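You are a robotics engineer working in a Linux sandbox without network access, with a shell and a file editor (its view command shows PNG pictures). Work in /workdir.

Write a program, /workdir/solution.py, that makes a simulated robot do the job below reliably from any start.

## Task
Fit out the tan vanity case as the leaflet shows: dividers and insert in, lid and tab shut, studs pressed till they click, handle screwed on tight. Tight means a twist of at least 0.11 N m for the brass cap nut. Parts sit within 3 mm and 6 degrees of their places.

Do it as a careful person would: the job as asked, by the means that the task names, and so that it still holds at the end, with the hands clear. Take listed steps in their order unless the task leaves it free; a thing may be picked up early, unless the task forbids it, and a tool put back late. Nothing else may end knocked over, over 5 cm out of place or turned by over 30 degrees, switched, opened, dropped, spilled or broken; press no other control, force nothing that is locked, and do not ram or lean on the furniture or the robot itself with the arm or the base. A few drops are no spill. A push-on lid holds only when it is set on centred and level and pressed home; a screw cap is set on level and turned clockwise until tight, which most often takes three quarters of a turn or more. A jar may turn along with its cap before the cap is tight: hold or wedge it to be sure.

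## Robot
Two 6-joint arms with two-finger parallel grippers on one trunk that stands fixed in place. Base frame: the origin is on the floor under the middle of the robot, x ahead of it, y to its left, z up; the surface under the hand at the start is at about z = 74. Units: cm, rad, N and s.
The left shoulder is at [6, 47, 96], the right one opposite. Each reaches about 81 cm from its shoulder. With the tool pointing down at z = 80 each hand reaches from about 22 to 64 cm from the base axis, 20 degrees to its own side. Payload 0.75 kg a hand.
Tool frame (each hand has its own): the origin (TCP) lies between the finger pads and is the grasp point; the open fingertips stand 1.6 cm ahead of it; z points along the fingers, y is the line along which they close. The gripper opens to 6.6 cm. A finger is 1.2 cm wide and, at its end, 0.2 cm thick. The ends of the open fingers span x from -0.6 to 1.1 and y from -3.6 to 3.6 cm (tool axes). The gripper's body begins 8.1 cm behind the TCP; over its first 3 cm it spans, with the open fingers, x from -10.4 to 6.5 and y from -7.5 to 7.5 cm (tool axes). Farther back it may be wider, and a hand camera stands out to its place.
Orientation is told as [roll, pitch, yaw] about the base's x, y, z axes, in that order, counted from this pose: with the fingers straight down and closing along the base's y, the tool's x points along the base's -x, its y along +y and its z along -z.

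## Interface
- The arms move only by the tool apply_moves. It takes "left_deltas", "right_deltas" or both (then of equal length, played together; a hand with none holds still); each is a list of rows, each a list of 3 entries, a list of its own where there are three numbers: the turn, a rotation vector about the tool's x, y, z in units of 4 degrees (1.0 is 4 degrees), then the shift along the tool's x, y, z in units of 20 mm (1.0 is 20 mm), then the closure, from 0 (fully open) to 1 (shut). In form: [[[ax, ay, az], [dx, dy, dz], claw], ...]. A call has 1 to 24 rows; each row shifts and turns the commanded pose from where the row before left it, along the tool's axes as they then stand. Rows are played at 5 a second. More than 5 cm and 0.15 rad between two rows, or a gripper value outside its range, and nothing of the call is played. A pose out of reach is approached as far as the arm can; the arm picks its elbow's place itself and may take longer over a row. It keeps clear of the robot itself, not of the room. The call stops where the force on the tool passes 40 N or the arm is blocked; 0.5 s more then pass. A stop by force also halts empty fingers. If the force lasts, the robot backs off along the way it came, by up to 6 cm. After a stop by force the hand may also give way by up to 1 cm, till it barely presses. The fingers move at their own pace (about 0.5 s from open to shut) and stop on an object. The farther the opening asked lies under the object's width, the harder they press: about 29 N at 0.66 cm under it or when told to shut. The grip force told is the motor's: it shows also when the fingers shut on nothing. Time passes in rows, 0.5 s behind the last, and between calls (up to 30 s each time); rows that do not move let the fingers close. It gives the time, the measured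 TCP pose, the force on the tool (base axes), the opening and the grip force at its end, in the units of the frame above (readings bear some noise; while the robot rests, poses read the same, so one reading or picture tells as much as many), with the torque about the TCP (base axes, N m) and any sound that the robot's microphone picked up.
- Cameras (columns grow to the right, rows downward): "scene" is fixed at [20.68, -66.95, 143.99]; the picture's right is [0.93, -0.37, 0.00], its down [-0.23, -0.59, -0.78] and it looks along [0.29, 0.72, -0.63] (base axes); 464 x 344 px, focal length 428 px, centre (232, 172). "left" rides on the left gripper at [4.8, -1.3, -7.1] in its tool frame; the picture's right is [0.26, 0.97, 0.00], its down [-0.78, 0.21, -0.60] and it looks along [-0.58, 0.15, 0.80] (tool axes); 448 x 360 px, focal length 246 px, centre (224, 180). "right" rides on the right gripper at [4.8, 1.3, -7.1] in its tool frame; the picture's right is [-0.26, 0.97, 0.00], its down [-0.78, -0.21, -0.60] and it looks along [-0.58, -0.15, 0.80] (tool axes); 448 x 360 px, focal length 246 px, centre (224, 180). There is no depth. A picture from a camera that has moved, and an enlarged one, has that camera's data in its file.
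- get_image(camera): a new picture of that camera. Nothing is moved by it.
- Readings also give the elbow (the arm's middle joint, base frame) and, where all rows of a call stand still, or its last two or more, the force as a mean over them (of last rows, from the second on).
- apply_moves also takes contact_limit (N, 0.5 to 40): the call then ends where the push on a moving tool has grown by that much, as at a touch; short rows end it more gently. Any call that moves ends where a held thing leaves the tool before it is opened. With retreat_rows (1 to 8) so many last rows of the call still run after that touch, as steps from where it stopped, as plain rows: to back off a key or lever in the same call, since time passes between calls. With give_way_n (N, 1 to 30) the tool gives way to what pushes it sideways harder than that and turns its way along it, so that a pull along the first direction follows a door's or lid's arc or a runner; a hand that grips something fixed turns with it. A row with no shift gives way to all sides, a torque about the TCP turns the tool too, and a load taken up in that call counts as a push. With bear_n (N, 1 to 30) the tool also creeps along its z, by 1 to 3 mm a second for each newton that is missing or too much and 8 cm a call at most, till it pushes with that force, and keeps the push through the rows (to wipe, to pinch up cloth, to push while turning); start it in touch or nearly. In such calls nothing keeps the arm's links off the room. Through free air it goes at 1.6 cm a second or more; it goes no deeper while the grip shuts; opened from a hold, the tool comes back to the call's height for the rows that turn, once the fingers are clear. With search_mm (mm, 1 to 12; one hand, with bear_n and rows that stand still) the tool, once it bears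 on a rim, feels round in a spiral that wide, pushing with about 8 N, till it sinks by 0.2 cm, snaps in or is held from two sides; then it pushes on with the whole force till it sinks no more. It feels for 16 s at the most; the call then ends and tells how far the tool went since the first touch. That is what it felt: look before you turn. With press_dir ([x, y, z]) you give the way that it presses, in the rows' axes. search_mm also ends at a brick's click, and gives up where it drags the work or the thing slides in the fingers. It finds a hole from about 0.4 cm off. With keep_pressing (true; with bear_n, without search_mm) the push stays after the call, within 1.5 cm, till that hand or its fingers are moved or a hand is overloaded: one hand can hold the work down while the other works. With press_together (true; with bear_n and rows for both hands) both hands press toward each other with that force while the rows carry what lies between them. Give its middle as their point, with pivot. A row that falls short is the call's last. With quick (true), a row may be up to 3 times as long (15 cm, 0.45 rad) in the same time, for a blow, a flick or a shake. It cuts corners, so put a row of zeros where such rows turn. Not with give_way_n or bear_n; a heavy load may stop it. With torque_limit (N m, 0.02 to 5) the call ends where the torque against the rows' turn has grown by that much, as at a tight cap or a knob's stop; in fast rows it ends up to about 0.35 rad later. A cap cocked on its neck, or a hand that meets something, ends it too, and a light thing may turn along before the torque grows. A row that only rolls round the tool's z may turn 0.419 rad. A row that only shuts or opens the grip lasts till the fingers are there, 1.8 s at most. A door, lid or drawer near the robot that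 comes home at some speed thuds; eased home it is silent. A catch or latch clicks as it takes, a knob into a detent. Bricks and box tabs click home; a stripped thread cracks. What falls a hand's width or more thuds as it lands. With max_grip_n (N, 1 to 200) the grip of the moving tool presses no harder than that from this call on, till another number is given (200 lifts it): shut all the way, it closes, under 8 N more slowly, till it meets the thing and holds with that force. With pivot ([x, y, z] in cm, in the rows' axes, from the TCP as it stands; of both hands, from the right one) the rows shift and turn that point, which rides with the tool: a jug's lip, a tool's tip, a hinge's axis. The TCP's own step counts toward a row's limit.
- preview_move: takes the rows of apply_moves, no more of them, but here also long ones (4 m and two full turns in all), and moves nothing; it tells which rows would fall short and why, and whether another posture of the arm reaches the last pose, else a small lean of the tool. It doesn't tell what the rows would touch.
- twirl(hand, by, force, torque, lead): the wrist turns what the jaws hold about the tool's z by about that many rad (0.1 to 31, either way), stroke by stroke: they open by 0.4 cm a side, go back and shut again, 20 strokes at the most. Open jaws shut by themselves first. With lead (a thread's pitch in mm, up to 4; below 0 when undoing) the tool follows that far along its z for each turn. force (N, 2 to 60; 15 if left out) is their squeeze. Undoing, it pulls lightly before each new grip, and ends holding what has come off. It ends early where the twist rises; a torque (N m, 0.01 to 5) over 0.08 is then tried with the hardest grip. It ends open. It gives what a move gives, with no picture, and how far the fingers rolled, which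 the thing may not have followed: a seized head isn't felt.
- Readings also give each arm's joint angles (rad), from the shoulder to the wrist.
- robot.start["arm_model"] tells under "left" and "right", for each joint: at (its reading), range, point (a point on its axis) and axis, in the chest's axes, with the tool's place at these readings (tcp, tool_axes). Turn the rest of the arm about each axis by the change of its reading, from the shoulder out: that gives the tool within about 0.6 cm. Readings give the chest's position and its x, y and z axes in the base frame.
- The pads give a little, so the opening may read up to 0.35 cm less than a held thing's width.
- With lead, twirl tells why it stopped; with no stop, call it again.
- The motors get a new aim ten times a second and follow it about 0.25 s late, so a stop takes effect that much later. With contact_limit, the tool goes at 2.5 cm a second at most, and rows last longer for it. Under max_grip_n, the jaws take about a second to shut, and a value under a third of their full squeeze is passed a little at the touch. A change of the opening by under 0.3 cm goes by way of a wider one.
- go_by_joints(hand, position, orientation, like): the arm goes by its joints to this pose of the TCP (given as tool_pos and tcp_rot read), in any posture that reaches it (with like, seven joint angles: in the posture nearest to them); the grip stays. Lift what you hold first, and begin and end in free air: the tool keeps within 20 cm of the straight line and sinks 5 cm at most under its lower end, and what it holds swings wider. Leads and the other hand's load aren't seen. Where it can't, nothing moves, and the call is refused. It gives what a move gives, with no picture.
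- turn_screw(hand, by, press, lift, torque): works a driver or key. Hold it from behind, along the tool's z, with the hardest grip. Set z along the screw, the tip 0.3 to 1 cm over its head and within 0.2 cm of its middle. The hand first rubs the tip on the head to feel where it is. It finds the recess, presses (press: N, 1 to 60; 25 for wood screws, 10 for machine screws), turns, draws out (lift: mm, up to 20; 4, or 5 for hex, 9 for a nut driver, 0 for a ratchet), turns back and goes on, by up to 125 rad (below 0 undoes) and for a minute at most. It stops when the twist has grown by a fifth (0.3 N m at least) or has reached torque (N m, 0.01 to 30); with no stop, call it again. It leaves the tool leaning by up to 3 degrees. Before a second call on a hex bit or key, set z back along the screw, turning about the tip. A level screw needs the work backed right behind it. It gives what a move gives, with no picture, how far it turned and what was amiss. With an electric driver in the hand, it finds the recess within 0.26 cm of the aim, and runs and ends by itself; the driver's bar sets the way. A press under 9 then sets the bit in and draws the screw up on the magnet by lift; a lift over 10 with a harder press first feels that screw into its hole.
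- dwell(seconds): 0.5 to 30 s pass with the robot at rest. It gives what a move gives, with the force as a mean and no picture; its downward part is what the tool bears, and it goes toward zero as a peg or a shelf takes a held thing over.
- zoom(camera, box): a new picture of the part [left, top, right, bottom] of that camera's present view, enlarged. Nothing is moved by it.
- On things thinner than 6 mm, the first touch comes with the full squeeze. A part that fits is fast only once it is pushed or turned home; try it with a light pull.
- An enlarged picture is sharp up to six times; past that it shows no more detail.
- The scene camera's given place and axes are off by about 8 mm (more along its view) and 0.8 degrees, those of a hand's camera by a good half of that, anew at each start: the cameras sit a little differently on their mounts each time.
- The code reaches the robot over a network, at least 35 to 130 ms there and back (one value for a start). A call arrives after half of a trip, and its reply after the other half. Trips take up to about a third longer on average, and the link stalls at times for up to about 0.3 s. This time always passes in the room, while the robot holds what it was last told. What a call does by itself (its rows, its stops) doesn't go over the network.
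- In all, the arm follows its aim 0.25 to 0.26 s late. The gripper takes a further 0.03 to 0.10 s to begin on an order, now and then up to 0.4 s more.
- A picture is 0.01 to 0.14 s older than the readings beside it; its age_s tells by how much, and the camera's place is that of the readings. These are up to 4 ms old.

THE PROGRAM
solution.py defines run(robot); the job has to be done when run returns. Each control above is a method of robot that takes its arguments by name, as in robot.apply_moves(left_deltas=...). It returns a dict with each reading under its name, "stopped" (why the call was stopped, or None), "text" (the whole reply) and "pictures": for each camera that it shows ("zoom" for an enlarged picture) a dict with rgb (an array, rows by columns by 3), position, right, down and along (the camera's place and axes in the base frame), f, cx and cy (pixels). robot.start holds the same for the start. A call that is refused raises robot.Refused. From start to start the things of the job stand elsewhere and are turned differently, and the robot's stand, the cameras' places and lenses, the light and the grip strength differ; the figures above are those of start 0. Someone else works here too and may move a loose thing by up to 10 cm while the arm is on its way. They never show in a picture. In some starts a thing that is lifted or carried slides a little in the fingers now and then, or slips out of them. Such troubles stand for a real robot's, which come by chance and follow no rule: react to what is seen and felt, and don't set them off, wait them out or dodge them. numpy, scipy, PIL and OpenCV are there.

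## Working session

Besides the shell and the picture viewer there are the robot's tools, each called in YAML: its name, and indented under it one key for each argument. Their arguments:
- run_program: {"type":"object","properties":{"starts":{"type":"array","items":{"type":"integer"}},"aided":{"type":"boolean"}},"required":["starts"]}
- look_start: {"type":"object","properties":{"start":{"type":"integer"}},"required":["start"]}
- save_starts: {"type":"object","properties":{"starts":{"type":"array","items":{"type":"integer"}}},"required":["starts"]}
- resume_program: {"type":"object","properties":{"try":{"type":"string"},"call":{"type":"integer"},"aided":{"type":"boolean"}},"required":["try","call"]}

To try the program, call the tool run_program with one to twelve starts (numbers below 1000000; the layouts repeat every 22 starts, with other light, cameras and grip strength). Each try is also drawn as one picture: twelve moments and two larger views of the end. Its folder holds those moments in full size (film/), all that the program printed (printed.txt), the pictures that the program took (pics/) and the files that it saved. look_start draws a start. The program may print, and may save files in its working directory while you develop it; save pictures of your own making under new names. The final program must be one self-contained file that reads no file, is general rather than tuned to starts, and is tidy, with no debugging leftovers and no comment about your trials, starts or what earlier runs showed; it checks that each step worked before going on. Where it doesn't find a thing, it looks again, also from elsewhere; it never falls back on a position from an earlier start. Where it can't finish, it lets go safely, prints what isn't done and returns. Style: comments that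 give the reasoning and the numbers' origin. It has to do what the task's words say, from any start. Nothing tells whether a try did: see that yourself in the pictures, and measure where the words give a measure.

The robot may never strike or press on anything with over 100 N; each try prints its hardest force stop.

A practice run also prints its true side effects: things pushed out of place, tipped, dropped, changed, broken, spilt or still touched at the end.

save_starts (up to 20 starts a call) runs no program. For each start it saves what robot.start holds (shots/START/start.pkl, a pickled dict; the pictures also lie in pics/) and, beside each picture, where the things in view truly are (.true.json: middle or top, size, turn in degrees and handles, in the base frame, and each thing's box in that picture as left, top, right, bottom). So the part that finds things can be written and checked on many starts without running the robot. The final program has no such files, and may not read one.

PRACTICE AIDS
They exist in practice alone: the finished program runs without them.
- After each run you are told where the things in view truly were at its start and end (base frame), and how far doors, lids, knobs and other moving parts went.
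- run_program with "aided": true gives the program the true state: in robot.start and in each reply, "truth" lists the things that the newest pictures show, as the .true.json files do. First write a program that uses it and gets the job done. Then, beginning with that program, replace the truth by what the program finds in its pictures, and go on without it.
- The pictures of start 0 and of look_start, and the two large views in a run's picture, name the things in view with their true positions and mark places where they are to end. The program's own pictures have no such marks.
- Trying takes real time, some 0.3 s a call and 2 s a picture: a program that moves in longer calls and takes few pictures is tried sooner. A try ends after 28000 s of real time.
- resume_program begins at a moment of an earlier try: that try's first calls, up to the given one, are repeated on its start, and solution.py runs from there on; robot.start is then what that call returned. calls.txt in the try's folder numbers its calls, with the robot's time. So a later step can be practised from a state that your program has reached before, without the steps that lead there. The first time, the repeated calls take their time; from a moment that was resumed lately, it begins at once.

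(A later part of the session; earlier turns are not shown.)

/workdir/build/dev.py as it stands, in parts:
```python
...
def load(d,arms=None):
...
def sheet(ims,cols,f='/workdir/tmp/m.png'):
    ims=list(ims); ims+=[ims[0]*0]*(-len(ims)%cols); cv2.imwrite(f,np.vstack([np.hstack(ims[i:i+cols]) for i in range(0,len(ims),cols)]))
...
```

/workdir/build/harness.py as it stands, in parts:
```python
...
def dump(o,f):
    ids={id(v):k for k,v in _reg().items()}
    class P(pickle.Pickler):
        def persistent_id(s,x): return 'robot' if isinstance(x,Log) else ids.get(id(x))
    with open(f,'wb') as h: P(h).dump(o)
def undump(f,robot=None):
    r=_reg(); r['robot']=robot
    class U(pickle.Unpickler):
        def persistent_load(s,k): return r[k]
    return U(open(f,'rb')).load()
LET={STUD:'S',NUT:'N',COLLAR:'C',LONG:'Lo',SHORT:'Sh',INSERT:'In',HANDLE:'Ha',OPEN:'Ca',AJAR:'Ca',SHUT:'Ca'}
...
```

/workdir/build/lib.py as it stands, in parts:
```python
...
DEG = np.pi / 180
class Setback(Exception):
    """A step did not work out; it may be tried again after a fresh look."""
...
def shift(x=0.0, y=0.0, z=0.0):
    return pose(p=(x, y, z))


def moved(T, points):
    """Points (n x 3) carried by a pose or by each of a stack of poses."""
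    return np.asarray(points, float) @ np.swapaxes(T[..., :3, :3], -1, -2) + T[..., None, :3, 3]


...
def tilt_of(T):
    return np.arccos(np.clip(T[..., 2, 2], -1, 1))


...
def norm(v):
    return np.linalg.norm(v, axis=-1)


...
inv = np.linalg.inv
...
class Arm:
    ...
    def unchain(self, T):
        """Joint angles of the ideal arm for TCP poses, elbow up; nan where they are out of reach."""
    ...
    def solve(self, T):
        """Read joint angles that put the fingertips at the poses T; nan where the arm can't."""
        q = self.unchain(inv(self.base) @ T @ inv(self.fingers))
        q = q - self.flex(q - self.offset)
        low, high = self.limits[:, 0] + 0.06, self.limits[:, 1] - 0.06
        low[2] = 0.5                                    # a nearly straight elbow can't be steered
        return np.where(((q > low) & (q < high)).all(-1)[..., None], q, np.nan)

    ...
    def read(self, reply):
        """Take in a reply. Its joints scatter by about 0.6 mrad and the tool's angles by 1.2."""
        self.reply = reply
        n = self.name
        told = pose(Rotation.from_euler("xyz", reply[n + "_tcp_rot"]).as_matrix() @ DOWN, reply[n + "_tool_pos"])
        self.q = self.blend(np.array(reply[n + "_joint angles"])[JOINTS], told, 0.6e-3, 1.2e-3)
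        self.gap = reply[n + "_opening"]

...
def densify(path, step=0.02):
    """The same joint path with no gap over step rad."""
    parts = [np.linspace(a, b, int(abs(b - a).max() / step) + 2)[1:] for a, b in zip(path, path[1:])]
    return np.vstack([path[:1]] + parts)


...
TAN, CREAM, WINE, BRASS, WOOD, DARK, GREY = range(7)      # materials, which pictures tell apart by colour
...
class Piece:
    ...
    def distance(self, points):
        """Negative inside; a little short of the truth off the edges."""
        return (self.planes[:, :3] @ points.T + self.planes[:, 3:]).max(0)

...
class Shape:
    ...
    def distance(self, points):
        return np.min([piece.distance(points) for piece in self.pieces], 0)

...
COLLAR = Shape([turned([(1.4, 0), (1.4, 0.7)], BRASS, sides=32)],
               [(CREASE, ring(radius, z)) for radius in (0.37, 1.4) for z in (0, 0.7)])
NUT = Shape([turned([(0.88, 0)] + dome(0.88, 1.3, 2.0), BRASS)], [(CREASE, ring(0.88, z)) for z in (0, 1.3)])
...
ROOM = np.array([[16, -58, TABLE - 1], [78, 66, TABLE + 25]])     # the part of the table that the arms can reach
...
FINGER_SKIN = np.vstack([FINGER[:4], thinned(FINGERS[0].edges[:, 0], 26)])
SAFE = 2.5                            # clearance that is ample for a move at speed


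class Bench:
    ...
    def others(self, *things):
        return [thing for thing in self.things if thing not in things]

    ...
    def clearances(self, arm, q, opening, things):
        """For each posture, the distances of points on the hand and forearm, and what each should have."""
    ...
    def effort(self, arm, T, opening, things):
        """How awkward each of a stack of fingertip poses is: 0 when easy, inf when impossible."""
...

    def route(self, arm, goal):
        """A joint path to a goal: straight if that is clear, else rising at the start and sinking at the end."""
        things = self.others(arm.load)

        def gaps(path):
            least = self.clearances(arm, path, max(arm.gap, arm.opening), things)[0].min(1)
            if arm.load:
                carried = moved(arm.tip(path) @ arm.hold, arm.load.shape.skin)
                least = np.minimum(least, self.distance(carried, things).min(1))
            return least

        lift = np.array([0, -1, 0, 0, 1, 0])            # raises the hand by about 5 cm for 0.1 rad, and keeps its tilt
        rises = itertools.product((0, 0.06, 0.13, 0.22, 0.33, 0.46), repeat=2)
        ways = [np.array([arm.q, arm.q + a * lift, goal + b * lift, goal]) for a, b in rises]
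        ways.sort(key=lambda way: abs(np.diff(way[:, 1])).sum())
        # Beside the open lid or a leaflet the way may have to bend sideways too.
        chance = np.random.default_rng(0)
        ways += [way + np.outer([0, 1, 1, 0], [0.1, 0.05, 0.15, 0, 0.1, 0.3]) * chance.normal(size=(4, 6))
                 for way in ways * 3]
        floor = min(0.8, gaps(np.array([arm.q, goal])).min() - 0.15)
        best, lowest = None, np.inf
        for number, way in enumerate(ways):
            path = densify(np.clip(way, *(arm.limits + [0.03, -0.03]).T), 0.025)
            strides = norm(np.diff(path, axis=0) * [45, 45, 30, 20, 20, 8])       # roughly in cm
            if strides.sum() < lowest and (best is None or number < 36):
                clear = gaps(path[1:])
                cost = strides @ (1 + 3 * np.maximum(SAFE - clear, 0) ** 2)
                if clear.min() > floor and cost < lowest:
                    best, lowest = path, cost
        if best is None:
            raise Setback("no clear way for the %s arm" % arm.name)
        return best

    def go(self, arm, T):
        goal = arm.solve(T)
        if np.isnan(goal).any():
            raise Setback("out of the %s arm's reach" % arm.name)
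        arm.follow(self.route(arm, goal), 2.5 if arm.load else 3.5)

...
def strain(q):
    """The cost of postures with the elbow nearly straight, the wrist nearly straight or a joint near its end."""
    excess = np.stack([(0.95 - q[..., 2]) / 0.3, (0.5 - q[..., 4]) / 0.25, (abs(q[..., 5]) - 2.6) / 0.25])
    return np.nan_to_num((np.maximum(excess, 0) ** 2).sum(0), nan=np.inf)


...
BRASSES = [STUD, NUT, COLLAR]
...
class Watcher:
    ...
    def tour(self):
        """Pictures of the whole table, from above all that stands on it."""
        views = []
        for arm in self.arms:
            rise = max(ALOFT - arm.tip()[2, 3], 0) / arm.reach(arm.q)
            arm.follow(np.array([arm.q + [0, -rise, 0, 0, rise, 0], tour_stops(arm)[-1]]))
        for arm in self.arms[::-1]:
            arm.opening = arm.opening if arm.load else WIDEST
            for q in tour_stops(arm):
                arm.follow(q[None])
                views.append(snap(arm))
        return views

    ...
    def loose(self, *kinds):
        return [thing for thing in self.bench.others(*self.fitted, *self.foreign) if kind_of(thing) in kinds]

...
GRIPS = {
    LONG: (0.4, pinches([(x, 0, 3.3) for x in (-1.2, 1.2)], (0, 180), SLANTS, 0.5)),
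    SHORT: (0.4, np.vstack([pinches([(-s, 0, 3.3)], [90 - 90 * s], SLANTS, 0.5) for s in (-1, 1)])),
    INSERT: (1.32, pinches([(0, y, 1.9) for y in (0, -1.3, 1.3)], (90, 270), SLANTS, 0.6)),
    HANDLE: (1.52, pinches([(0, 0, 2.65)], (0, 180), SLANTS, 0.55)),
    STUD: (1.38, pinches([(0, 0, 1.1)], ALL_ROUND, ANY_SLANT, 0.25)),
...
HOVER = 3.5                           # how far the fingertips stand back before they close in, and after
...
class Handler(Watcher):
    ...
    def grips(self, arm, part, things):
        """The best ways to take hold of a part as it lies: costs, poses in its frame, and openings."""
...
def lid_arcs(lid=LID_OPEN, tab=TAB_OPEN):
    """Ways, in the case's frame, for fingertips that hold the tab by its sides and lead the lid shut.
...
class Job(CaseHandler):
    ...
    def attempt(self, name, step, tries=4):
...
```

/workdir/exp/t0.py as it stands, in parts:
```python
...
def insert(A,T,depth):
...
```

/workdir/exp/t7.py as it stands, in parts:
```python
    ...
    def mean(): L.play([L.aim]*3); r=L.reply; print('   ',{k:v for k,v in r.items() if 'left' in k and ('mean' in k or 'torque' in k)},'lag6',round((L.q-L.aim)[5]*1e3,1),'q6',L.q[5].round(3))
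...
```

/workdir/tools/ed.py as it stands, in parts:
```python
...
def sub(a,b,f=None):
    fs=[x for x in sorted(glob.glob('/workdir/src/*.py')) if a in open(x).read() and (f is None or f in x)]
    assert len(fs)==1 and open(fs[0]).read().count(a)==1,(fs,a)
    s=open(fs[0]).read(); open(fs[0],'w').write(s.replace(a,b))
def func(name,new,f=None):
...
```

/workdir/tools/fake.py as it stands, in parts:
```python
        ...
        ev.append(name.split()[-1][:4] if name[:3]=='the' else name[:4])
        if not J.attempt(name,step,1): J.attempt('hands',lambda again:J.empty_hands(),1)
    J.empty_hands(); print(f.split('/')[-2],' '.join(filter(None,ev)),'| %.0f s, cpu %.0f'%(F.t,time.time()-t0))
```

```bash
cd /workdir; cat build/dev.py; V=1 tools/fk 6 2>&1 | head -70
```

```text
import sys,os,glob,pickle,time,json
sys.path.insert(0,'/workdir/build')
import lib
from lib import *
np.set_printoptions(precision=2,suppress=True,linewidth=200)
lib.note=lambda *a:None
def TP(x,y,z,yaw=0,pit=0,rol=0): return pose(rz(yaw*DEG)@ry(pit*DEG)@rx(rol*DEG)@DOWN,[x,y,z])
class Stub: pass
def load(d,arms=None):
    "views of a run, with the arms given or fresh ones"
    d='/workdir/runs/'+d; log=pickle.load(open(d+'/log.pkl','rb'))
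    if arms is None:
        R=Stub(); R.start=log[0][2]; arms=[Arm(R,h) for h in('left','right')]
        for A in arms: A.robot=None
    fs=sorted((f for f in glob.glob(d+'/pics/*.png') if int(os.path.basename(f).split('_')[0])>0),key=lambda f:int(os.path.basename(f).split('_')[0]))
    fs=fs[len(fs)-sum(bool(r['pictures']) for n,k,r in log[1:]):]
    V=[];i=0
    for n,k,r in log:
        if 'left_tool_pos' in r:
            for A in arms: A.read(r)
        if r['pictures'] and n!='start':
            f=fs[i]; i+=1
            if k['camera']=='scene': continue
            p=dict(list(r['pictures'].values())[0]); p['rgb']=cv2.imread(f)[...,::-1].copy()
            v=View(arms[k['camera']=='right'],p); v.file=f; v.n=int(os.path.basename(f).split('_')[0]); v.truth=r.get('truth'); V.append(v)
    return arms,V,log
def survey(d,fresh=False):
    f='/workdir/tmp/sv_%s.pkl'%d
    if os.path.exists(f) and not fresh: return pickle.load(open(f,'rb'))
    arms,V,log=load(d); V=V[:38]
    for A in arms: A.white=table_colour([v for v in V if v.arm is A])
    X=calibrate(arms,V); tr={}
    for n,k,r in log:
        for t in r.get('truth') or []: tr[(t['name'],)+tuple(np.round(t['centre']))]=t
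    out=(arms,V,X,list(tr.values())); pickle.dump(out,open(f,'wb')); return out
RUNS=['025_start%d'%s for s in(0,1,2,6,7,8,9,10)]+['004_start3','004_start5']
STAND = Shape([block((-5, 5), (-3.6, 3.6), (0, 0.6), WOOD)]+ [block((-3.5, 3.5), (y - 0.25, y + 0.25), (0.6, 2), WOOD) for y in (-2.7, -1.7, 1.7, 2.7)])
def true_things(tr,case=OPEN):
    K={'vanity case':(case,3.9,0),'long divider':(LONG,2.2,0),'short divider':(SHORT,2.2,0),'insert':(INSERT,1.3,0),'leather handle':(HANDLE,1.5,0),'collar':(COLLAR,.35,0),'cap nut':(NUT,1,0),'corner stud':(STUD,.85,0),'divider stand':(STAND,1,90)}
    out=[]
    for t in tr:
        for k,(s,h,a) in K.items():
            if t['name'].endswith(k):
                th=Thing(s,pose(rz(((t.get('yaw') or 0)+a)*DEG),np.array(t['centre'])-[0,0,h])); th.name=k; th.tilt=t.get('tilt') or 0; out.append(th)
    return out
def draw(v,things,k=2):
    im=cv2.resize(v.rgb[...,::-1],None,fx=k,fy=k,interpolation=cv2.INTER_CUBIC); im=np.clip(im*(150/v.arm.white.max()),0,255).astype(np.uint8); al=things+fingers_in(v)
    for th in al:
        e=th.shape.edges; P=moved(th.T,e[:,0]); r=P-v.camera[:3,3]; f=np.einsum('nkj,nj->nk',e[:,2:]@th.T[:3,:3].T,r)
        m=((f[:,0]*f[:,1]<0)|(th.shape.kinds<0))&v.holds(v.project(P))
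        if not m.any(): continue
        d,_,_=cast(v.camera[:3,3],unit(r[m]),al)
        for u in v.project(P[m][d>norm(r[m])-0.15]): cv2.circle(im,tuple(np.round(((u+.5)*k-.5)*16).astype(int).tolist()),14,(0,255,0),-1,cv2.LINE_AA,4)
    cv2.putText(im,str(getattr(v,'n','')),(3,14),0,.5,(0,255,255)); return im
def sheet(ims,cols,f='/workdir/tmp/m.png'):
    ims=list(ims); ims+=[ims[0]*0]*(-len(ims)%cols); cv2.imwrite(f,np.vstack([np.hstack(ims[i:i+cols]) for i in range(0,len(ims),cols)]))
def tune(make,p0,sets,names=None,iters=4,reach=0.3,sig=0.15):
    """Fit shape parameters. sets: list of (thing, views, others, spread, hands). Edge points are assumed to keep to their plane."""
    p=np.array(p0,float)
    for it in range(iters):
        sh=make(p); alt=[make(p+0.02*e) for e in np.eye(len(p))]; H=np.eye(len(p))/sig**2; g=-(p-p0)/sig**2; Q=[]
        for t,views,others,spread,hands in sets:
            t.shape=sh; Q.append(fit(t,views,others,spread,reach,hands)); A=[];B=[];r=[];w=[]
            for v in views:
                o=[x for x in others if x is not t]+fingers_in(v)*hands; s=Scan(t,v,o,reach)
                if len(s.points)<4: continue
                m=s.peaks*np.exp(-.5*(s.places*s.step/max(s.scale*reach/(it+1.5),1.2))**2); b=m.argmax(1); rows=np.arange(len(b))
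                u=v.project(moved(t.T,s.points)); cols=[]
                for a in [sh]+alt:
                    P=moved(t.T,a.edges[:,0]); f=np.einsum('nkj,nj->nk',a.edges[:,2:]@t.T[:3,:3].T,P-v.camera[:3,3]); k=(f[:,0]*f[:,1]<0)|(a.kinds<0)
                    d=norm(s.points[:,None]-a.edges[k,0][None]); j=d.argmin(1); cols.append(np.clip(((v.project(P[k][j])-u)*s.normals).sum(1)/s.step/0.02,-2*s.scale/s.step,2*s.scale/s.step))
                A.append(np.array(cols[1:]).T); B.append(s.motion); r.append(s.places[rows,b]); w.append(m[rows,b]/np.hypot(.5,.025*s.scale/s.step)**2/4)
            if not A: continue
            A,B,r,w=np.vstack(A),np.vstack(B),np.concatenate(r),np.concatenate(w)
            Bi=inv(B.T@(B*w[:,None])+np.diag(np.array(spread,float)**-2)); AB=A.T@(B*w[:,None])
            H+=A.T@(A*w[:,None])-AB@Bi@AB.T; g+=A.T@(w*r)-AB@Bi@(B.T@(w*r))
        p=p+np.linalg.solve(H,g); print('q %.3f'%np.mean(Q),np.round(p,3).tolist())
    print('sd',np.round(np.sqrt(np.diag(inv(H))),3).tolist())
    for t,*_ in sets: t.shape=make(p)
    return p
def crop(v,p,h=3.5):
    u=v.project(p); s=v.f/v.local(p)[2]*h*2/150
    im=cv2.warpAffine(v.rgb[...,::-1],np.array([[s,0,u[0]-75*s],[0,s,u[1]-75*s]]),(150,150),flags=cv2.INTER_CUBIC|cv2.WARP_INVERSE_MAP); return np.clip(im*(150/v.arm.white.max()),0,255).astype(np.uint8)
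def mosaic(V,k=5):
    g=np.stack(np.meshgrid(np.arange(ROOM[0,0],ROOM[1,0],1/k)-.4,np.arange(ROOM[0,1],ROOM[1,1],1/k)-.4,[74.],indexing='ij'),-1)[:,:,0]; o=[]
    for v in V:
        u=v.project(g); im=cv2.remap(v.rgb/v.arm.white,u.astype(np.float32),None,1); im[~v.holds(u)|(im.max(2)<.35)]=np.nan; o.append(im)
    import warnings; warnings.simplefilter('ignore')
    return np.clip(np.nan_to_num(np.nanmedian(o,0))[...,::-1]*150,0,255).astype(np.uint8)

from harness import dump,undump,LET
def replay(run,h='left'):
    "per call: (index, aim, q, reply)"
    log=pickle.load(open('/workdir/runs/%s/log.pkl'%run,'rb')); R=Stub(); R.start=log[0][2]; A=Arm(R,h); out={}
    for i,(n,k,r) in enumerate(log):
        if n!='apply_moves': continue
        for a,t,c in k.get(h+'_deltas',[]): A.command=A.command@pose(turn(np.array(a)*4*DEG),np.array(t)*2)
        A.read(r)
        if r['stopped']: A.resync()
        out[i]=(A.unchain(A.command),A.q.copy(),r)
    return A,out
#0 0s case move inf 0.61 Ca[46 22 77.87] y144.0 t0 [-0.31 -5.22 5.44]
#0 0s case 0.60 [0 0 0 0 0 0] Ca[52.1 16.3 77.87] y134.8 t0
#0 0s hover 0.60 [0 0 0 0 0 0] Ca[52.1 16.3 77.87] y134.8 t0
#0 0s settle 1 [-0.09 -0.01 0.14 -0 0.01 0.03]
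#0 0s grip 0.50
#0 0s down [0.01 0.03 -0.11] [5.8, -1.6, 1.8]
#0 0s case 0.60 [0 0 0 0 0 0] Ca[45.99 21.97 77.87] y144.0 t0
#0 0s confirm 0.60 Lo[51.66 35.9 76.78] y-34.3 t0
#0 0s fetch 1.51 0.00
#0 0s hover 0.60 [0 0 0 0 0 0] Lo[51.66 35.9 76.78] y-34.3 t0
#0 0s settle 1 [0.06 0.1 0.14 -0.01 -0 -0]
#0 0s grip 0.30
#0 0s hold [0.6 0.56 0.52 0.53 0.48 0.48] [0 0 -0] Lo[46.07 22.1 85.77] y-36.0 t4
#0 0s case 0.60 [0 0 0 0 0 0] Ca[45.99 21.97 77.87] y144.0 t0
#0 0s settle 0 [0.12 0.05 -0.04 0.04 -0.02 -0.04]
#0 0s worked -0.00 [0.06 0.06 -0.04 -0.01 0.01 0.01] [5.8, -1.6, 1.8]
#0 0s hold [0.6 0.56 0.52 0.53 0.48 0.48] [-0 0 0] Lo[46.09 22.1 82.66] y-36.0 t4
#0 0s worked -0.01 [0.13 0.08 -0.08 -0 -0.01 -0.01] [5.8, -1.6, 1.8]
#0 0s settle 0 [0.13 0.08 -0.08 -0 -0.01 -0.01]
#0 0s worked 0.01 [0.07 0.15 0.07 -0 -0.02 0.02] [5.8, -1.6, 1.8]
#0 0s hold [0.6 0.56 0.52 0.53 0.48 0.48] [0 0 -0] Lo[46.09 22.11 79.97] y-36.0 t4
#0 0s case 0.60 [0 0 0 0 0 0] Ca[45.99 21.97 77.87] y144.0 t0
#0 0s sits [0.6 0.6 0.6 0.6 0.6 0.6] [0 0 0] 0.00 Lo[45.99 21.97 76.67] y-36.0 t0
#0 0s confirm 0.60 Sh[49.18 32.27 76.81] y-34.3 t0
#0 0s fetch 1.71 20.00
#0 0s hover 0.60 [0 0 0 0 0 0] Sh[49.18 32.27 76.81] y-34.3 t0
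#0 0s settle 1 [-0.01 -0.04 0.16 0.02 -0.02 -0.02]
#0 0s grip 0.30
#0 0s hold [0.6 0.56 0.52 0.53 0.48 0.48] [0 0 0] Sh[45.99 21.99 85.77] y-126.0 t0
#0 0s case 0.60 [0 0 0 0 0 0] Ca[45.99 21.97 77.87] y144.0 t0
#0 0s settle 0 [-0.02 -0.04 -0.08 -0.01 0.01 0.01]
#0 0s worked -0.01 [-0.03 0.06 -0.08 -0.01 0.03 -0.01] [5.8, -1.6, 1.8]
#0 0s hold [0.6 0.56 0.52 0.53 0.48 0.48] [0 0 0] Sh[45.99 21.98 82.66] y-126.1 t0
#0 0s worked -0.01 [-0.04 -0.1 -0.08 -0.02 -0.01 -0.01] [5.8, -1.6, 1.8]
#0 0s settle 0 [-0.04 -0.09 -0.08 -0.02 -0.01 -0.01]
#0 0s worked 0.01 [-0.15 -0.01 0.14 0.01 0.03 0.01] [5.8, -1.6, 1.8]
#0 0s worked 0.01 [-0.02 -0.05 0.07 -0 -0.01 0.01] [5.8, -1.6, 1.8]
#0 0s hold [0.6 0.56 0.52 0.53 0.48 0.48] [0 0 -0] Sh[45.99 21.97 77.57] y-126.0 t0
#0 0s case 0.60 [0 0 0 0 0 0] Ca[45.99 21.97 77.87] y144.0 t0
#0 0s sits [0.6 0.6 0.6] [-0 -0 0] 0.00 Sh[45.99 21.97 76.67] y-126.0 t0
#0 0s confirm 0.60 In[26.96 20.78 75.24] y90.6 t0
#0 0s fetch 0.00 0.00
#0 0s hover 0.60 [0 0 0 0 0 0] In[26.96 20.78 75.24] y90.6 t0
#0 0s settle 1 [0.01 -0.07 0.12 0.01 -0 -0.01]
#0 0s grip 1.22
the insert: no clear way for the left arm
#0 0s hold [0.6 0.56 0.52 0.53 0.48 0.48] [0 0 -0] In[28 22.02 77.81] y90.0 t0
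#0 0s dip 1 0.50 [-0.15 0.26 0 -0.6 -0.46 -0.01]
#0 0s case 0.60 [0 0 0 0 0 0] Ca[45.99 21.97 77.87] y144.0 t0
#0 0s swung [0.25 0.6 0.58 0.56 0.54 0.52 0.5 0.48]
#0 0s swung [0.3 0.35 0.4 0.45 0.5 0.55 0.6 0.55]
#0 0s angles 102.00 84.00
#0 0s way 0 0.00
#0 0s settle 0 [-0.02 -0.11 -0.03 -0 -0 -0.02]
#0 0s lid 2.90 [-0.01 0 -0.02]
#0 0s read case [0.1 0.6] ?[45.99 21.97 73.97] y144.0 t0
#0 0s swung [0.6 0.24 0.26 0.29 0.31 0.33 0.35 0.37]
#0 0s swung [0.3 0.35 0.4 0.45 0.5 0.55 0.6 0.55]
#0 0s angles -0.00 84.00
#0 0s way 0 0.67
#0 0s settle 0 [0.07 -0.01 -0.04 0.01 -0.01 -0]
#0 0s read case [0.1 0.6] ?[45.99 21.97 73.97] y144.0 t0
#0 0s swung [0.6 0.24 0.26 0.29 0.31 0.33 0.35 0.37]
#0 0s swung [0.6 0.55 0.5 0.45 0.4 0.36 0.31 0.26]
#0 0s angles -0.00 -0.00
#0 0s confirm 0.60 S[35.97 15.06 74.89] y65.1 t1
#0 0s fetch 0.00 0.00
#0 0s hover 0.60 [0 0 0 0 0 0] S[35.97 15.06 74.89] y65.1 t1
#0 0s settle 1 [0.42 0.41 -0.11 -0.01 -0 0.09]
#0 0s grip 1.28
```

```bash
cd /workdir; cat tools/ed.py; python - <<'E'
import sys; sys.path.insert(0,'/workdir/tools')
from ed import *
func('route','''    def route(self, arm, goal):
        """A joint path to a goal: straight if that is clear, else rising at the start and sinking at the end.
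        Where neither does, as beside the open lid, branches grow at random from both ends till two can be joined."""
        things, chance = self.others(arm.load), np.random.default_rng(0)

        def gaps(path):
            least = self.clearances(arm, path, max(arm.gap, arm.opening), things)[0].min(1)
            if arm.load:
                carried = moved(arm.tip(path) @ arm.hold, arm.load.shape.skin)
                least = np.minimum(least, self.distance(carried, things).min(1))
            return least

        def length(a, b):             # roughly in cm
            return norm((b - a) * [45, 45, 30, 20, 20, 8])

        def price(a, b):
            clear = gaps(densify(np.array([a, b]), 0.025))
            return length(a, b) * np.mean(1 + 3 * np.maximum(SAFE - clear, 0) ** 2) if clear.min() > floor else np.inf

        floor = min(0.8, gaps(np.array([arm.q, goal])).min() - 0.15)
        trees = [[(0, [arm.q])], [(0, [goal])]]         # each branch is its price and its postures
        for scatter in (0, 0.5, 1, 1, 1.5, 2):
            for tree, rise in itertools.product(trees, (0.06, 0.13, 0.22, 0.33, 0.46) + (0, 0.1, 0.3) * 8 * (scatter > 0)):
                cost, way = tree[chance.integers(len(tree)) if scatter else 0]
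                stop = way[-1] + rise * LIFT + scatter * chance.normal(0, [0.1, 0.05, 0.15, 0, 0.1, 0.3])
                stop = np.clip(stop, *(arm.limits + [0.03, -0.03]).T)
                cost += price(way[-1], stop) if stop[2] > 0.5 else np.inf
                tree += [(cost, way + [stop])] * int(cost < np.inf)
            pairs = [(a + b + length(out[-1], back[-1]), a + b, out, back) for a, out in trees[0] for b, back in trees[1]]
            pairs = [pairs[k] for k in chance.permutation(len(pairs))[:60]]
            best, lowest = None, np.inf
            for least, cost, out, back in sorted(pairs, key=lambda pair: pair[0]):
                if least < lowest and (cost := cost + price(out[-1], back[-1])) < lowest:
                    best, lowest = out + back[::-1], cost
            if best:
                return densify(np.array(best), 0.025)
        raise Setback("no clear way for the %s arm" % arm.name)
''')
sub('''SAFE = 2.5                            # clearance that is ample for a move at speed
''','''SAFE = 2.5                            # clearance that is ample for a move at speed
LIFT = np.array([0, -1, 0, 0, 1, 0])  # raises the hand by about 5 cm for 0.1 rad, and keeps its tilt
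''')
sub("arm.q + [0, -rise, 0, 0, rise, 0]","arm.q + rise * LIFT")
E
time tools/fk 3 5 6 8
```

```text
import re,glob
def sub(a,b,f=None):
    fs=[x for x in sorted(glob.glob('/workdir/src/*.py')) if a in open(x).read() and (f is None or f in x)]
    assert len(fs)==1 and open(fs[0]).read().count(a)==1,(fs,a)
    s=open(fs[0]).read(); open(fs[0],'w').write(s.replace(a,b))
def func(name,new,f=None):
    "replace a whole def (method or function) by new text"
    pat=re.compile(r'^( *)def %s\(.*?\n(?=\n*(?:\1(?![ \n])|[^ \n]|\Z))'%name,re.S|re.M)
    fs=[x for x in sorted(glob.glob('/workdir/src/*.py')) if re.search(r'^ {0,4}def %s\('%name,open(x).read(),re.M) and (f is None or f in x)]
    assert len(fs)==1,(fs,name)
    L=open(fs[0]).read().split('\n'); i=next(k for k,l in enumerate(L) if re.match(r' {0,4}def %s\('%name,l)); ind=len(L[i])-len(L[i].lstrip()); j=i+1
    while j<len(L) and (not L[j].strip() or len(L[j])-len(L[j].lstrip())>ind): j+=1
    while not L[j-1].strip(): j-=1
    new=new.strip('\n')
    L[i:j+(0 if new else 1)]=new.split('\n') if new else []; open(fs[0],'w').write('\n'.join(L))
029_start3 stan divi 2 divi 2 inse 0 lid tab stud 0 stud 0 stud 0 stud inf r2 0 coll inf r1 1 coll inf r1 1 hand 0 cap  inf r0 0 cap  inf r1 0 | 1076 s, cpu 15
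the insert: no clear way for the left arm
029_start6 stan divi 2 divi 2 inse 0 lid tab stud 0 stud 0 stud 2 stud 3 coll 0 coll 0 hand 0 cap  0 cap  1 | 825 s, cpu 16
the long divider: neither hand can take the long divider
029_start5 stan divi inf divi 1 inse 9 lid tab stud 0 stud 0 stud 0 stud inf r4 0 coll 5 l7 1 coll 5 hand 0 cap  inf r1 0 cap  inf r1 0 | 1022 s, cpu 16
collar 1: neither hand can take the collar
collar 2: neither hand can take the collar
cap nut 2: the cap nut can't be taken as it must be held
026_start8 stan l1 divi 2 divi 2 inse 0 lid tab stud 0 stud 14 r2 0 stud inf r1 1 stud inf r1 0 coll inf coll inf hand 0 cap  inf r4 0 cap  inf r1 inf r0 inf r0 inf r0 | 1052 s, cpu 17
real	0m33.253s
user	1m3.649s
sys	0m0.984s
```

```bash
cd /workdir; python - <<'E'
s=open('tools/fake.py').read()
s=s.replace("        if not J.attempt(name,step,1): J.attempt","        if not J.attempt(name,step,1):\n            for a in J.arms: a.robot=None\n            dump((J,start),'/workdir/tmp/fk_%s_%s.pkl'%(f.split('/')[-2].split('start')[1],name.replace(' ','')))\n            for a in J.arms: a.robot=F\n            J.attempt")
open('tools/fake.py','w').write(s)
E
tools/fk 0 5 6 8 9 11 | grep -v _start; ls tmp/fk_*
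cat >> build/dev.py <<'E'
def topmap(J,k=6,extra=()):
    b=J.bench; im=np.full(b.heights.shape+(3,),200,np.uint8); im[b.bare>0]=255; im[b.heights>0]=(150,200,230); im[b.heights>2]=np.clip(200-b.heights[b.heights>2,None]*8,0,255)
    im=cv2.resize(im,None,fx=k,fy=k,interpolation=cv2.INTER_NEAREST); C={TAN:(40,100,180),CREAM:(150,220,220),WINE:(40,20,130),BRASS:(0,170,200),WOOD:(60,120,140),DARK:(0,0,0)}
    px=lambda P:np.int32((P[...,[1,0]]-ROOM[0,[1,0]]+.5)*k)
    for t in list(b.things)+list(extra):
        for p in t.shape.pieces: cv2.polylines(im,[cv2.convexHull(px(moved(t.T,p.corners)))],True,C[p.material],1)
        if t.shape in BRASSES: cv2.putText(im,LET[t.shape],tuple((px(t.middle)+6).tolist()),0,.4,(255,0,0))
    for y in range(-50,61,10): cv2.putText(im,str(y),tuple(px(np.array([18,y-1])).tolist()),0,.35,(0,0,0))
    for x in range(20,75,10): cv2.putText(im,str(x),tuple(px(np.array([x+.7,-58])).tolist()),0,.35,(0,0,0))
    return im
E
cd build; python - <<'E'
from dev import *
ims=[]
for f in sorted(glob.glob('/workdir/tmp/fk_*.pkl')):
    J,_=undump(f); im=topmap(J); cv2.putText(im,f[13:],(40,360),0,.6,(0,0,255)); ims.append(im)
sheet(ims,2)
E
```

```text
the long divider: neither hand can take the long divider
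collar 1: neither hand can take the collar
collar 2: neither hand can take the collar
cap nut 2: the cap nut can't be taken as it must be held
the lid: the left hand can't get at the case
collar 2: neither hand can take the collar
the lid: the left hand can't get at the case
cap nut 2: neither hand can take the cap nut
the insert: no clear way for the left arm
collar 2: neither hand can take the collar
tmp/fk_0_capnut2.pkl
tmp/fk_0_thelid.pkl
tmp/fk_11_collar2.pkl
tmp/fk_11_thelid.pkl
tmp/fk_5_thelongdivider.pkl
tmp/fk_6_theinsert.pkl
tmp/fk_8_capnut2.pkl
tmp/fk_8_collar1.pkl
tmp/fk_8_collar2.pkl
tmp/fk_9_collar2.pkl
```

View /workdir/tmp/m.png

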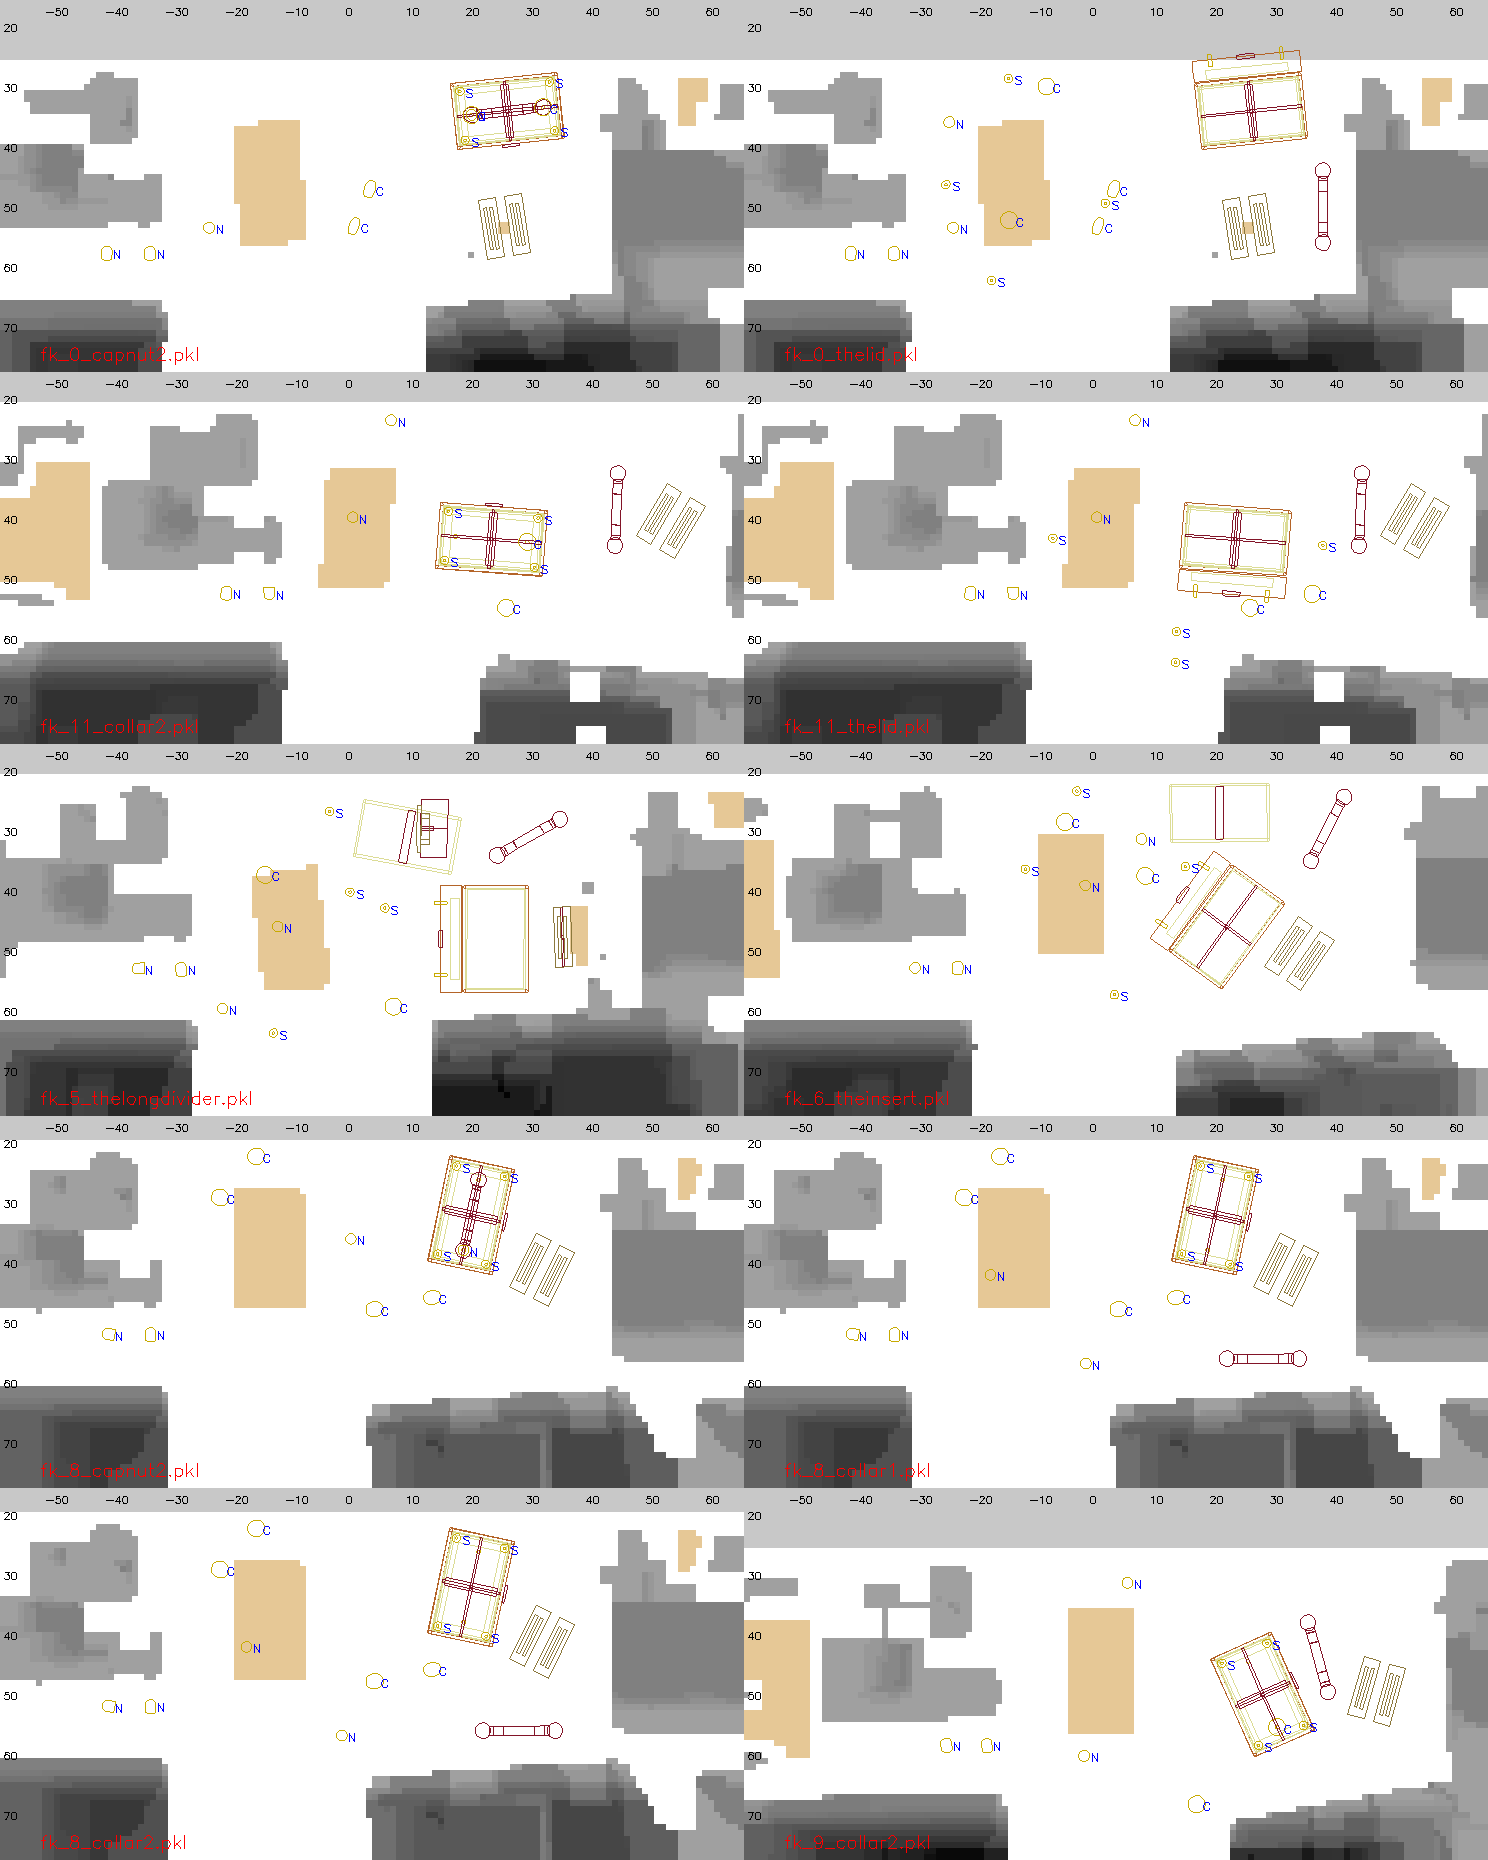

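```bash
cd /workdir/build; python - <<'E'
from dev import *
def why(J,arm,T,op,things):
    q=arm.solve(T)
    if np.isnan(q).any(): return 'nan '+str(arm.unchain(inv(arm.base)@T@inv(arm.fingers)))
    d,w=J.bench.clearances(arm,q[None],op,things); r=((d+.3)/(w+.3))[0]; return 'q%s room %.2f pt %d'%(q,r.min(),r.argmin())
J,_=undump('/workdir/tmp/fk_0_thelid.pkl'); print(J.left.limits.T)
for s in (0,11):
    J,_=undump('/workdir/tmp/fk_%d_thelid.pkl'%s); th=J.bench.others(J.case,*J.fitted); T=J.case.T@lid_arcs()
    print(J.bench.effort(J.left,T,4.6,th)); print(strain(J.left.solve(T[:,0]@shift(z=-HOVER))), abs(np.diff(J.left.solve(T),axis=1)).max((1,2)))
    for k in range(8): print(why(J,J.left,T[k,0],4.6,th))
J,_=undump('/workdir/tmp/fk_8_collar1.pkl')
for p in J.loose(COLLAR):
    print(p.middle,tilt_of(p.T)/DEG,p.quality,[len(J.grips(a,p,J.bench.others(p))[0]) for a in J.arms], why(J,J.right,p.T@GRIPS[COLLAR][1][0],3.5,J.bench.others(p)))
for f,k in (('9_collar2',COLLAR),('11_collar2',COLLAR),('0_capnut2',NUT),('8_capnut2',NUT)):
  J,_=undump('/workdir/tmp/fk_%s.pkl'%f); print(f)
  for p in J.loose(k):
    print(p.middle,tilt_of(p.T)/DEG,p.quality,[len(J.grips(a,p,J.bench.others(p))[0]) for a in J.arms],[norm((p.middle-a.shoulder)[:2]) for a in J.arms])
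E
```

```text
[[-3.05 -1.82  0.03 -3.05 -1.83 -3.05]
 [ 3.05  1.22  3.11  3.05  2.2   3.05]]
[[ inf  inf  inf  inf  inf  inf 0.   0.   0.   0.02 0.06 0.11 0.15]
 [ inf  inf  inf  inf 0.   0.   0.   0.01 0.03 0.06 0.09 0.12 0.14]
 [ inf  inf  inf  inf  inf  inf  inf 3.82 0.   0.   0.   0.   0.02]
 [ inf  inf  inf  inf  inf  inf  inf  inf  inf 2.8  0.   0.   0.  ]
 [ inf  inf  inf  inf  inf 2.72 0.   0.   0.   0.   0.   0.   0.  ]
 [ inf  inf  inf 3.72 0.   0.   0.   0.   0.   0.   0.   0.   0.  ]
 [ inf  inf  inf  inf  inf  inf  inf 1.6  0.   0.   0.   0.   0.  ]
 [ inf  inf  inf  inf  inf  inf  inf  inf  inf 1.41 0.   0.   0.  ]]
[0. 0. 0. 0. 0. 0. 0. 0.] [0.13 0.09 0.15 0.11 0.12 0.09 0.15 0.11]
q[ 0.97 -0.24  2.17 -0.16  1.13 -1.98] room -2.81 pt 157
q[ 0.76 -0.1   2.03  0.14  1.34 -2.3 ] room -2.05 pt 158
q[ 1.17 -0.29  2.28 -0.47  1.06 -1.63] room -3.94 pt 157
q[ 1.23 -0.29  2.31 -0.58  1.07 -1.51] room -4.01 pt 157
q[ 0.95 -0.23  2.16 -0.16  1.13  1.14] room -2.78 pt 158
q[ 0.74 -0.09  2.02  0.14  1.34  0.83] room -2.01 pt 159
q[ 1.14 -0.28  2.26 -0.47  1.06  1.48] room -3.87 pt 157
q[ 1.21 -0.29  2.3  -0.58  1.06  1.61] room -4.00 pt 157
[[ 2.09  0.11  0.    0.    0.    0.    0.    4.1    inf   inf   inf   inf  0.4 ]
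 [ 0.    0.    0.    0.    0.     inf   inf   inf   inf   inf   inf   inf 18.53]
 [  inf   inf  1.39  0.01  0.    0.    0.    0.    0.    0.    0.    0.    0.  ]
 [  inf   inf   inf  1.31  0.05  0.    0.    0.    0.    0.    0.    0.    0.  ]
 [ 1.78  0.5   0.38  0.24  0.1   0.01  0.07   inf   inf   inf   inf   inf  0.23]
 [ 0.25  0.12  0.03  0.    0.03   inf   inf   inf   inf   inf   inf  4.04 18.82]
 [  inf   inf  1.29  0.42  0.36  0.27  0.17  0.07  0.01  0.    0.03  0.01  0.  ]
 [  inf   inf   inf  1.19  0.39  0.38  0.36  0.33  0.29  0.25  0.22  0.18  0.15]]
[ inf 0.    inf  inf  inf 0.26  inf  inf] [0.36 2.9   nan  nan 0.37 3.43  nan  nan]
q[0.45 0.88 0.52 0.06 1.91 0.36] room 2.54 pt 5
q[ 0.51  0.5   1.18 -0.08  1.3   0.41] room 2.54 pt 5
nan [0.42  nan  nan 0.19 2.26 0.43]
nan [0.41  nan  nan 0.23 2.32 0.45]
q[ 0.46  0.82  0.61  0.06  1.87 -2.78] room 2.54 pt 5
q[ 0.51  0.48  1.22 -0.08  1.28 -2.73] room 2.54 pt 5
nan [ 0.42   nan   nan  0.19  2.27 -2.71]
nan [ 0.41   nan   nan  0.24  2.33 -2.69]
[ 29.09 -21.82  74.32] 0.6556088388610646 0.631000864181314 [0, 36] q[ 0.83  0.44  2.13 -0.02  0.54  0.38] room 0.95 pt 1
[ 22.24 -15.79  74.37] 0.2263463003384243 0.6634846047498617 [3, 36] q[ 1.11  0.46  2.08 -0.04  0.57 -0.37] room 0.65 pt 8
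[47.69  3.97 81.08] 46.62852358904974 0.6 [0, 0] nan [0.76  nan  nan 0.52 2.22 0.76]
[45.78 13.54 81.37] 52.97888119292242 0.5300782578431512 [4, 0] nan [0.84  nan  nan 0.67 2.23 0.9 ]
9_collar2
[68.19 16.95 74.35] 2.1836774252486544 0.6 [0, 0] [np.float64(69.0571339861188), np.float64(89.19537876132763)]
11_collar2
[54.83 25.86 73.26] 0.40577348189339496 0.6 [0, 0] [np.float64(53.21282378622745), np.float64(87.72077863819558)]
0_capnut2
[ 57.6  -33.46  74.44] 113.78122572367228 0.6 [0, 3] [np.float64(95.60288143681605), np.float64(53.33753725404533)]
[ 57.58 -40.71  74.4 ] 113.99438548026806 0.537381823275779 [0, 1] [np.float64(101.77193829787655), np.float64(51.96090475656761)]
[ 53.44 -23.65  75.32] 1.2074439086681819 0.4610655028786755 [0, 36] [np.float64(85.11399509264308), np.float64(52.86966972057622)]
8_capnut2
[ 51.81 -33.43  74.63] 114.13878275005212 0.5448175522677501 [0, 3] [np.float64(92.56108237348616), np.float64(47.77485585075999)]
[ 51.87 -40.42  74.45] 87.5228261137963 0.42569028759114047 [0, 2] [np.float64(98.72394442561638), np.float64(46.33715233439785)]
[35.98 -0.04 74.93] 0.08196993042499037 0.6 [36, 36] [np.float64(55.77967946019474), np.float64(55.71470415109468)]
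```

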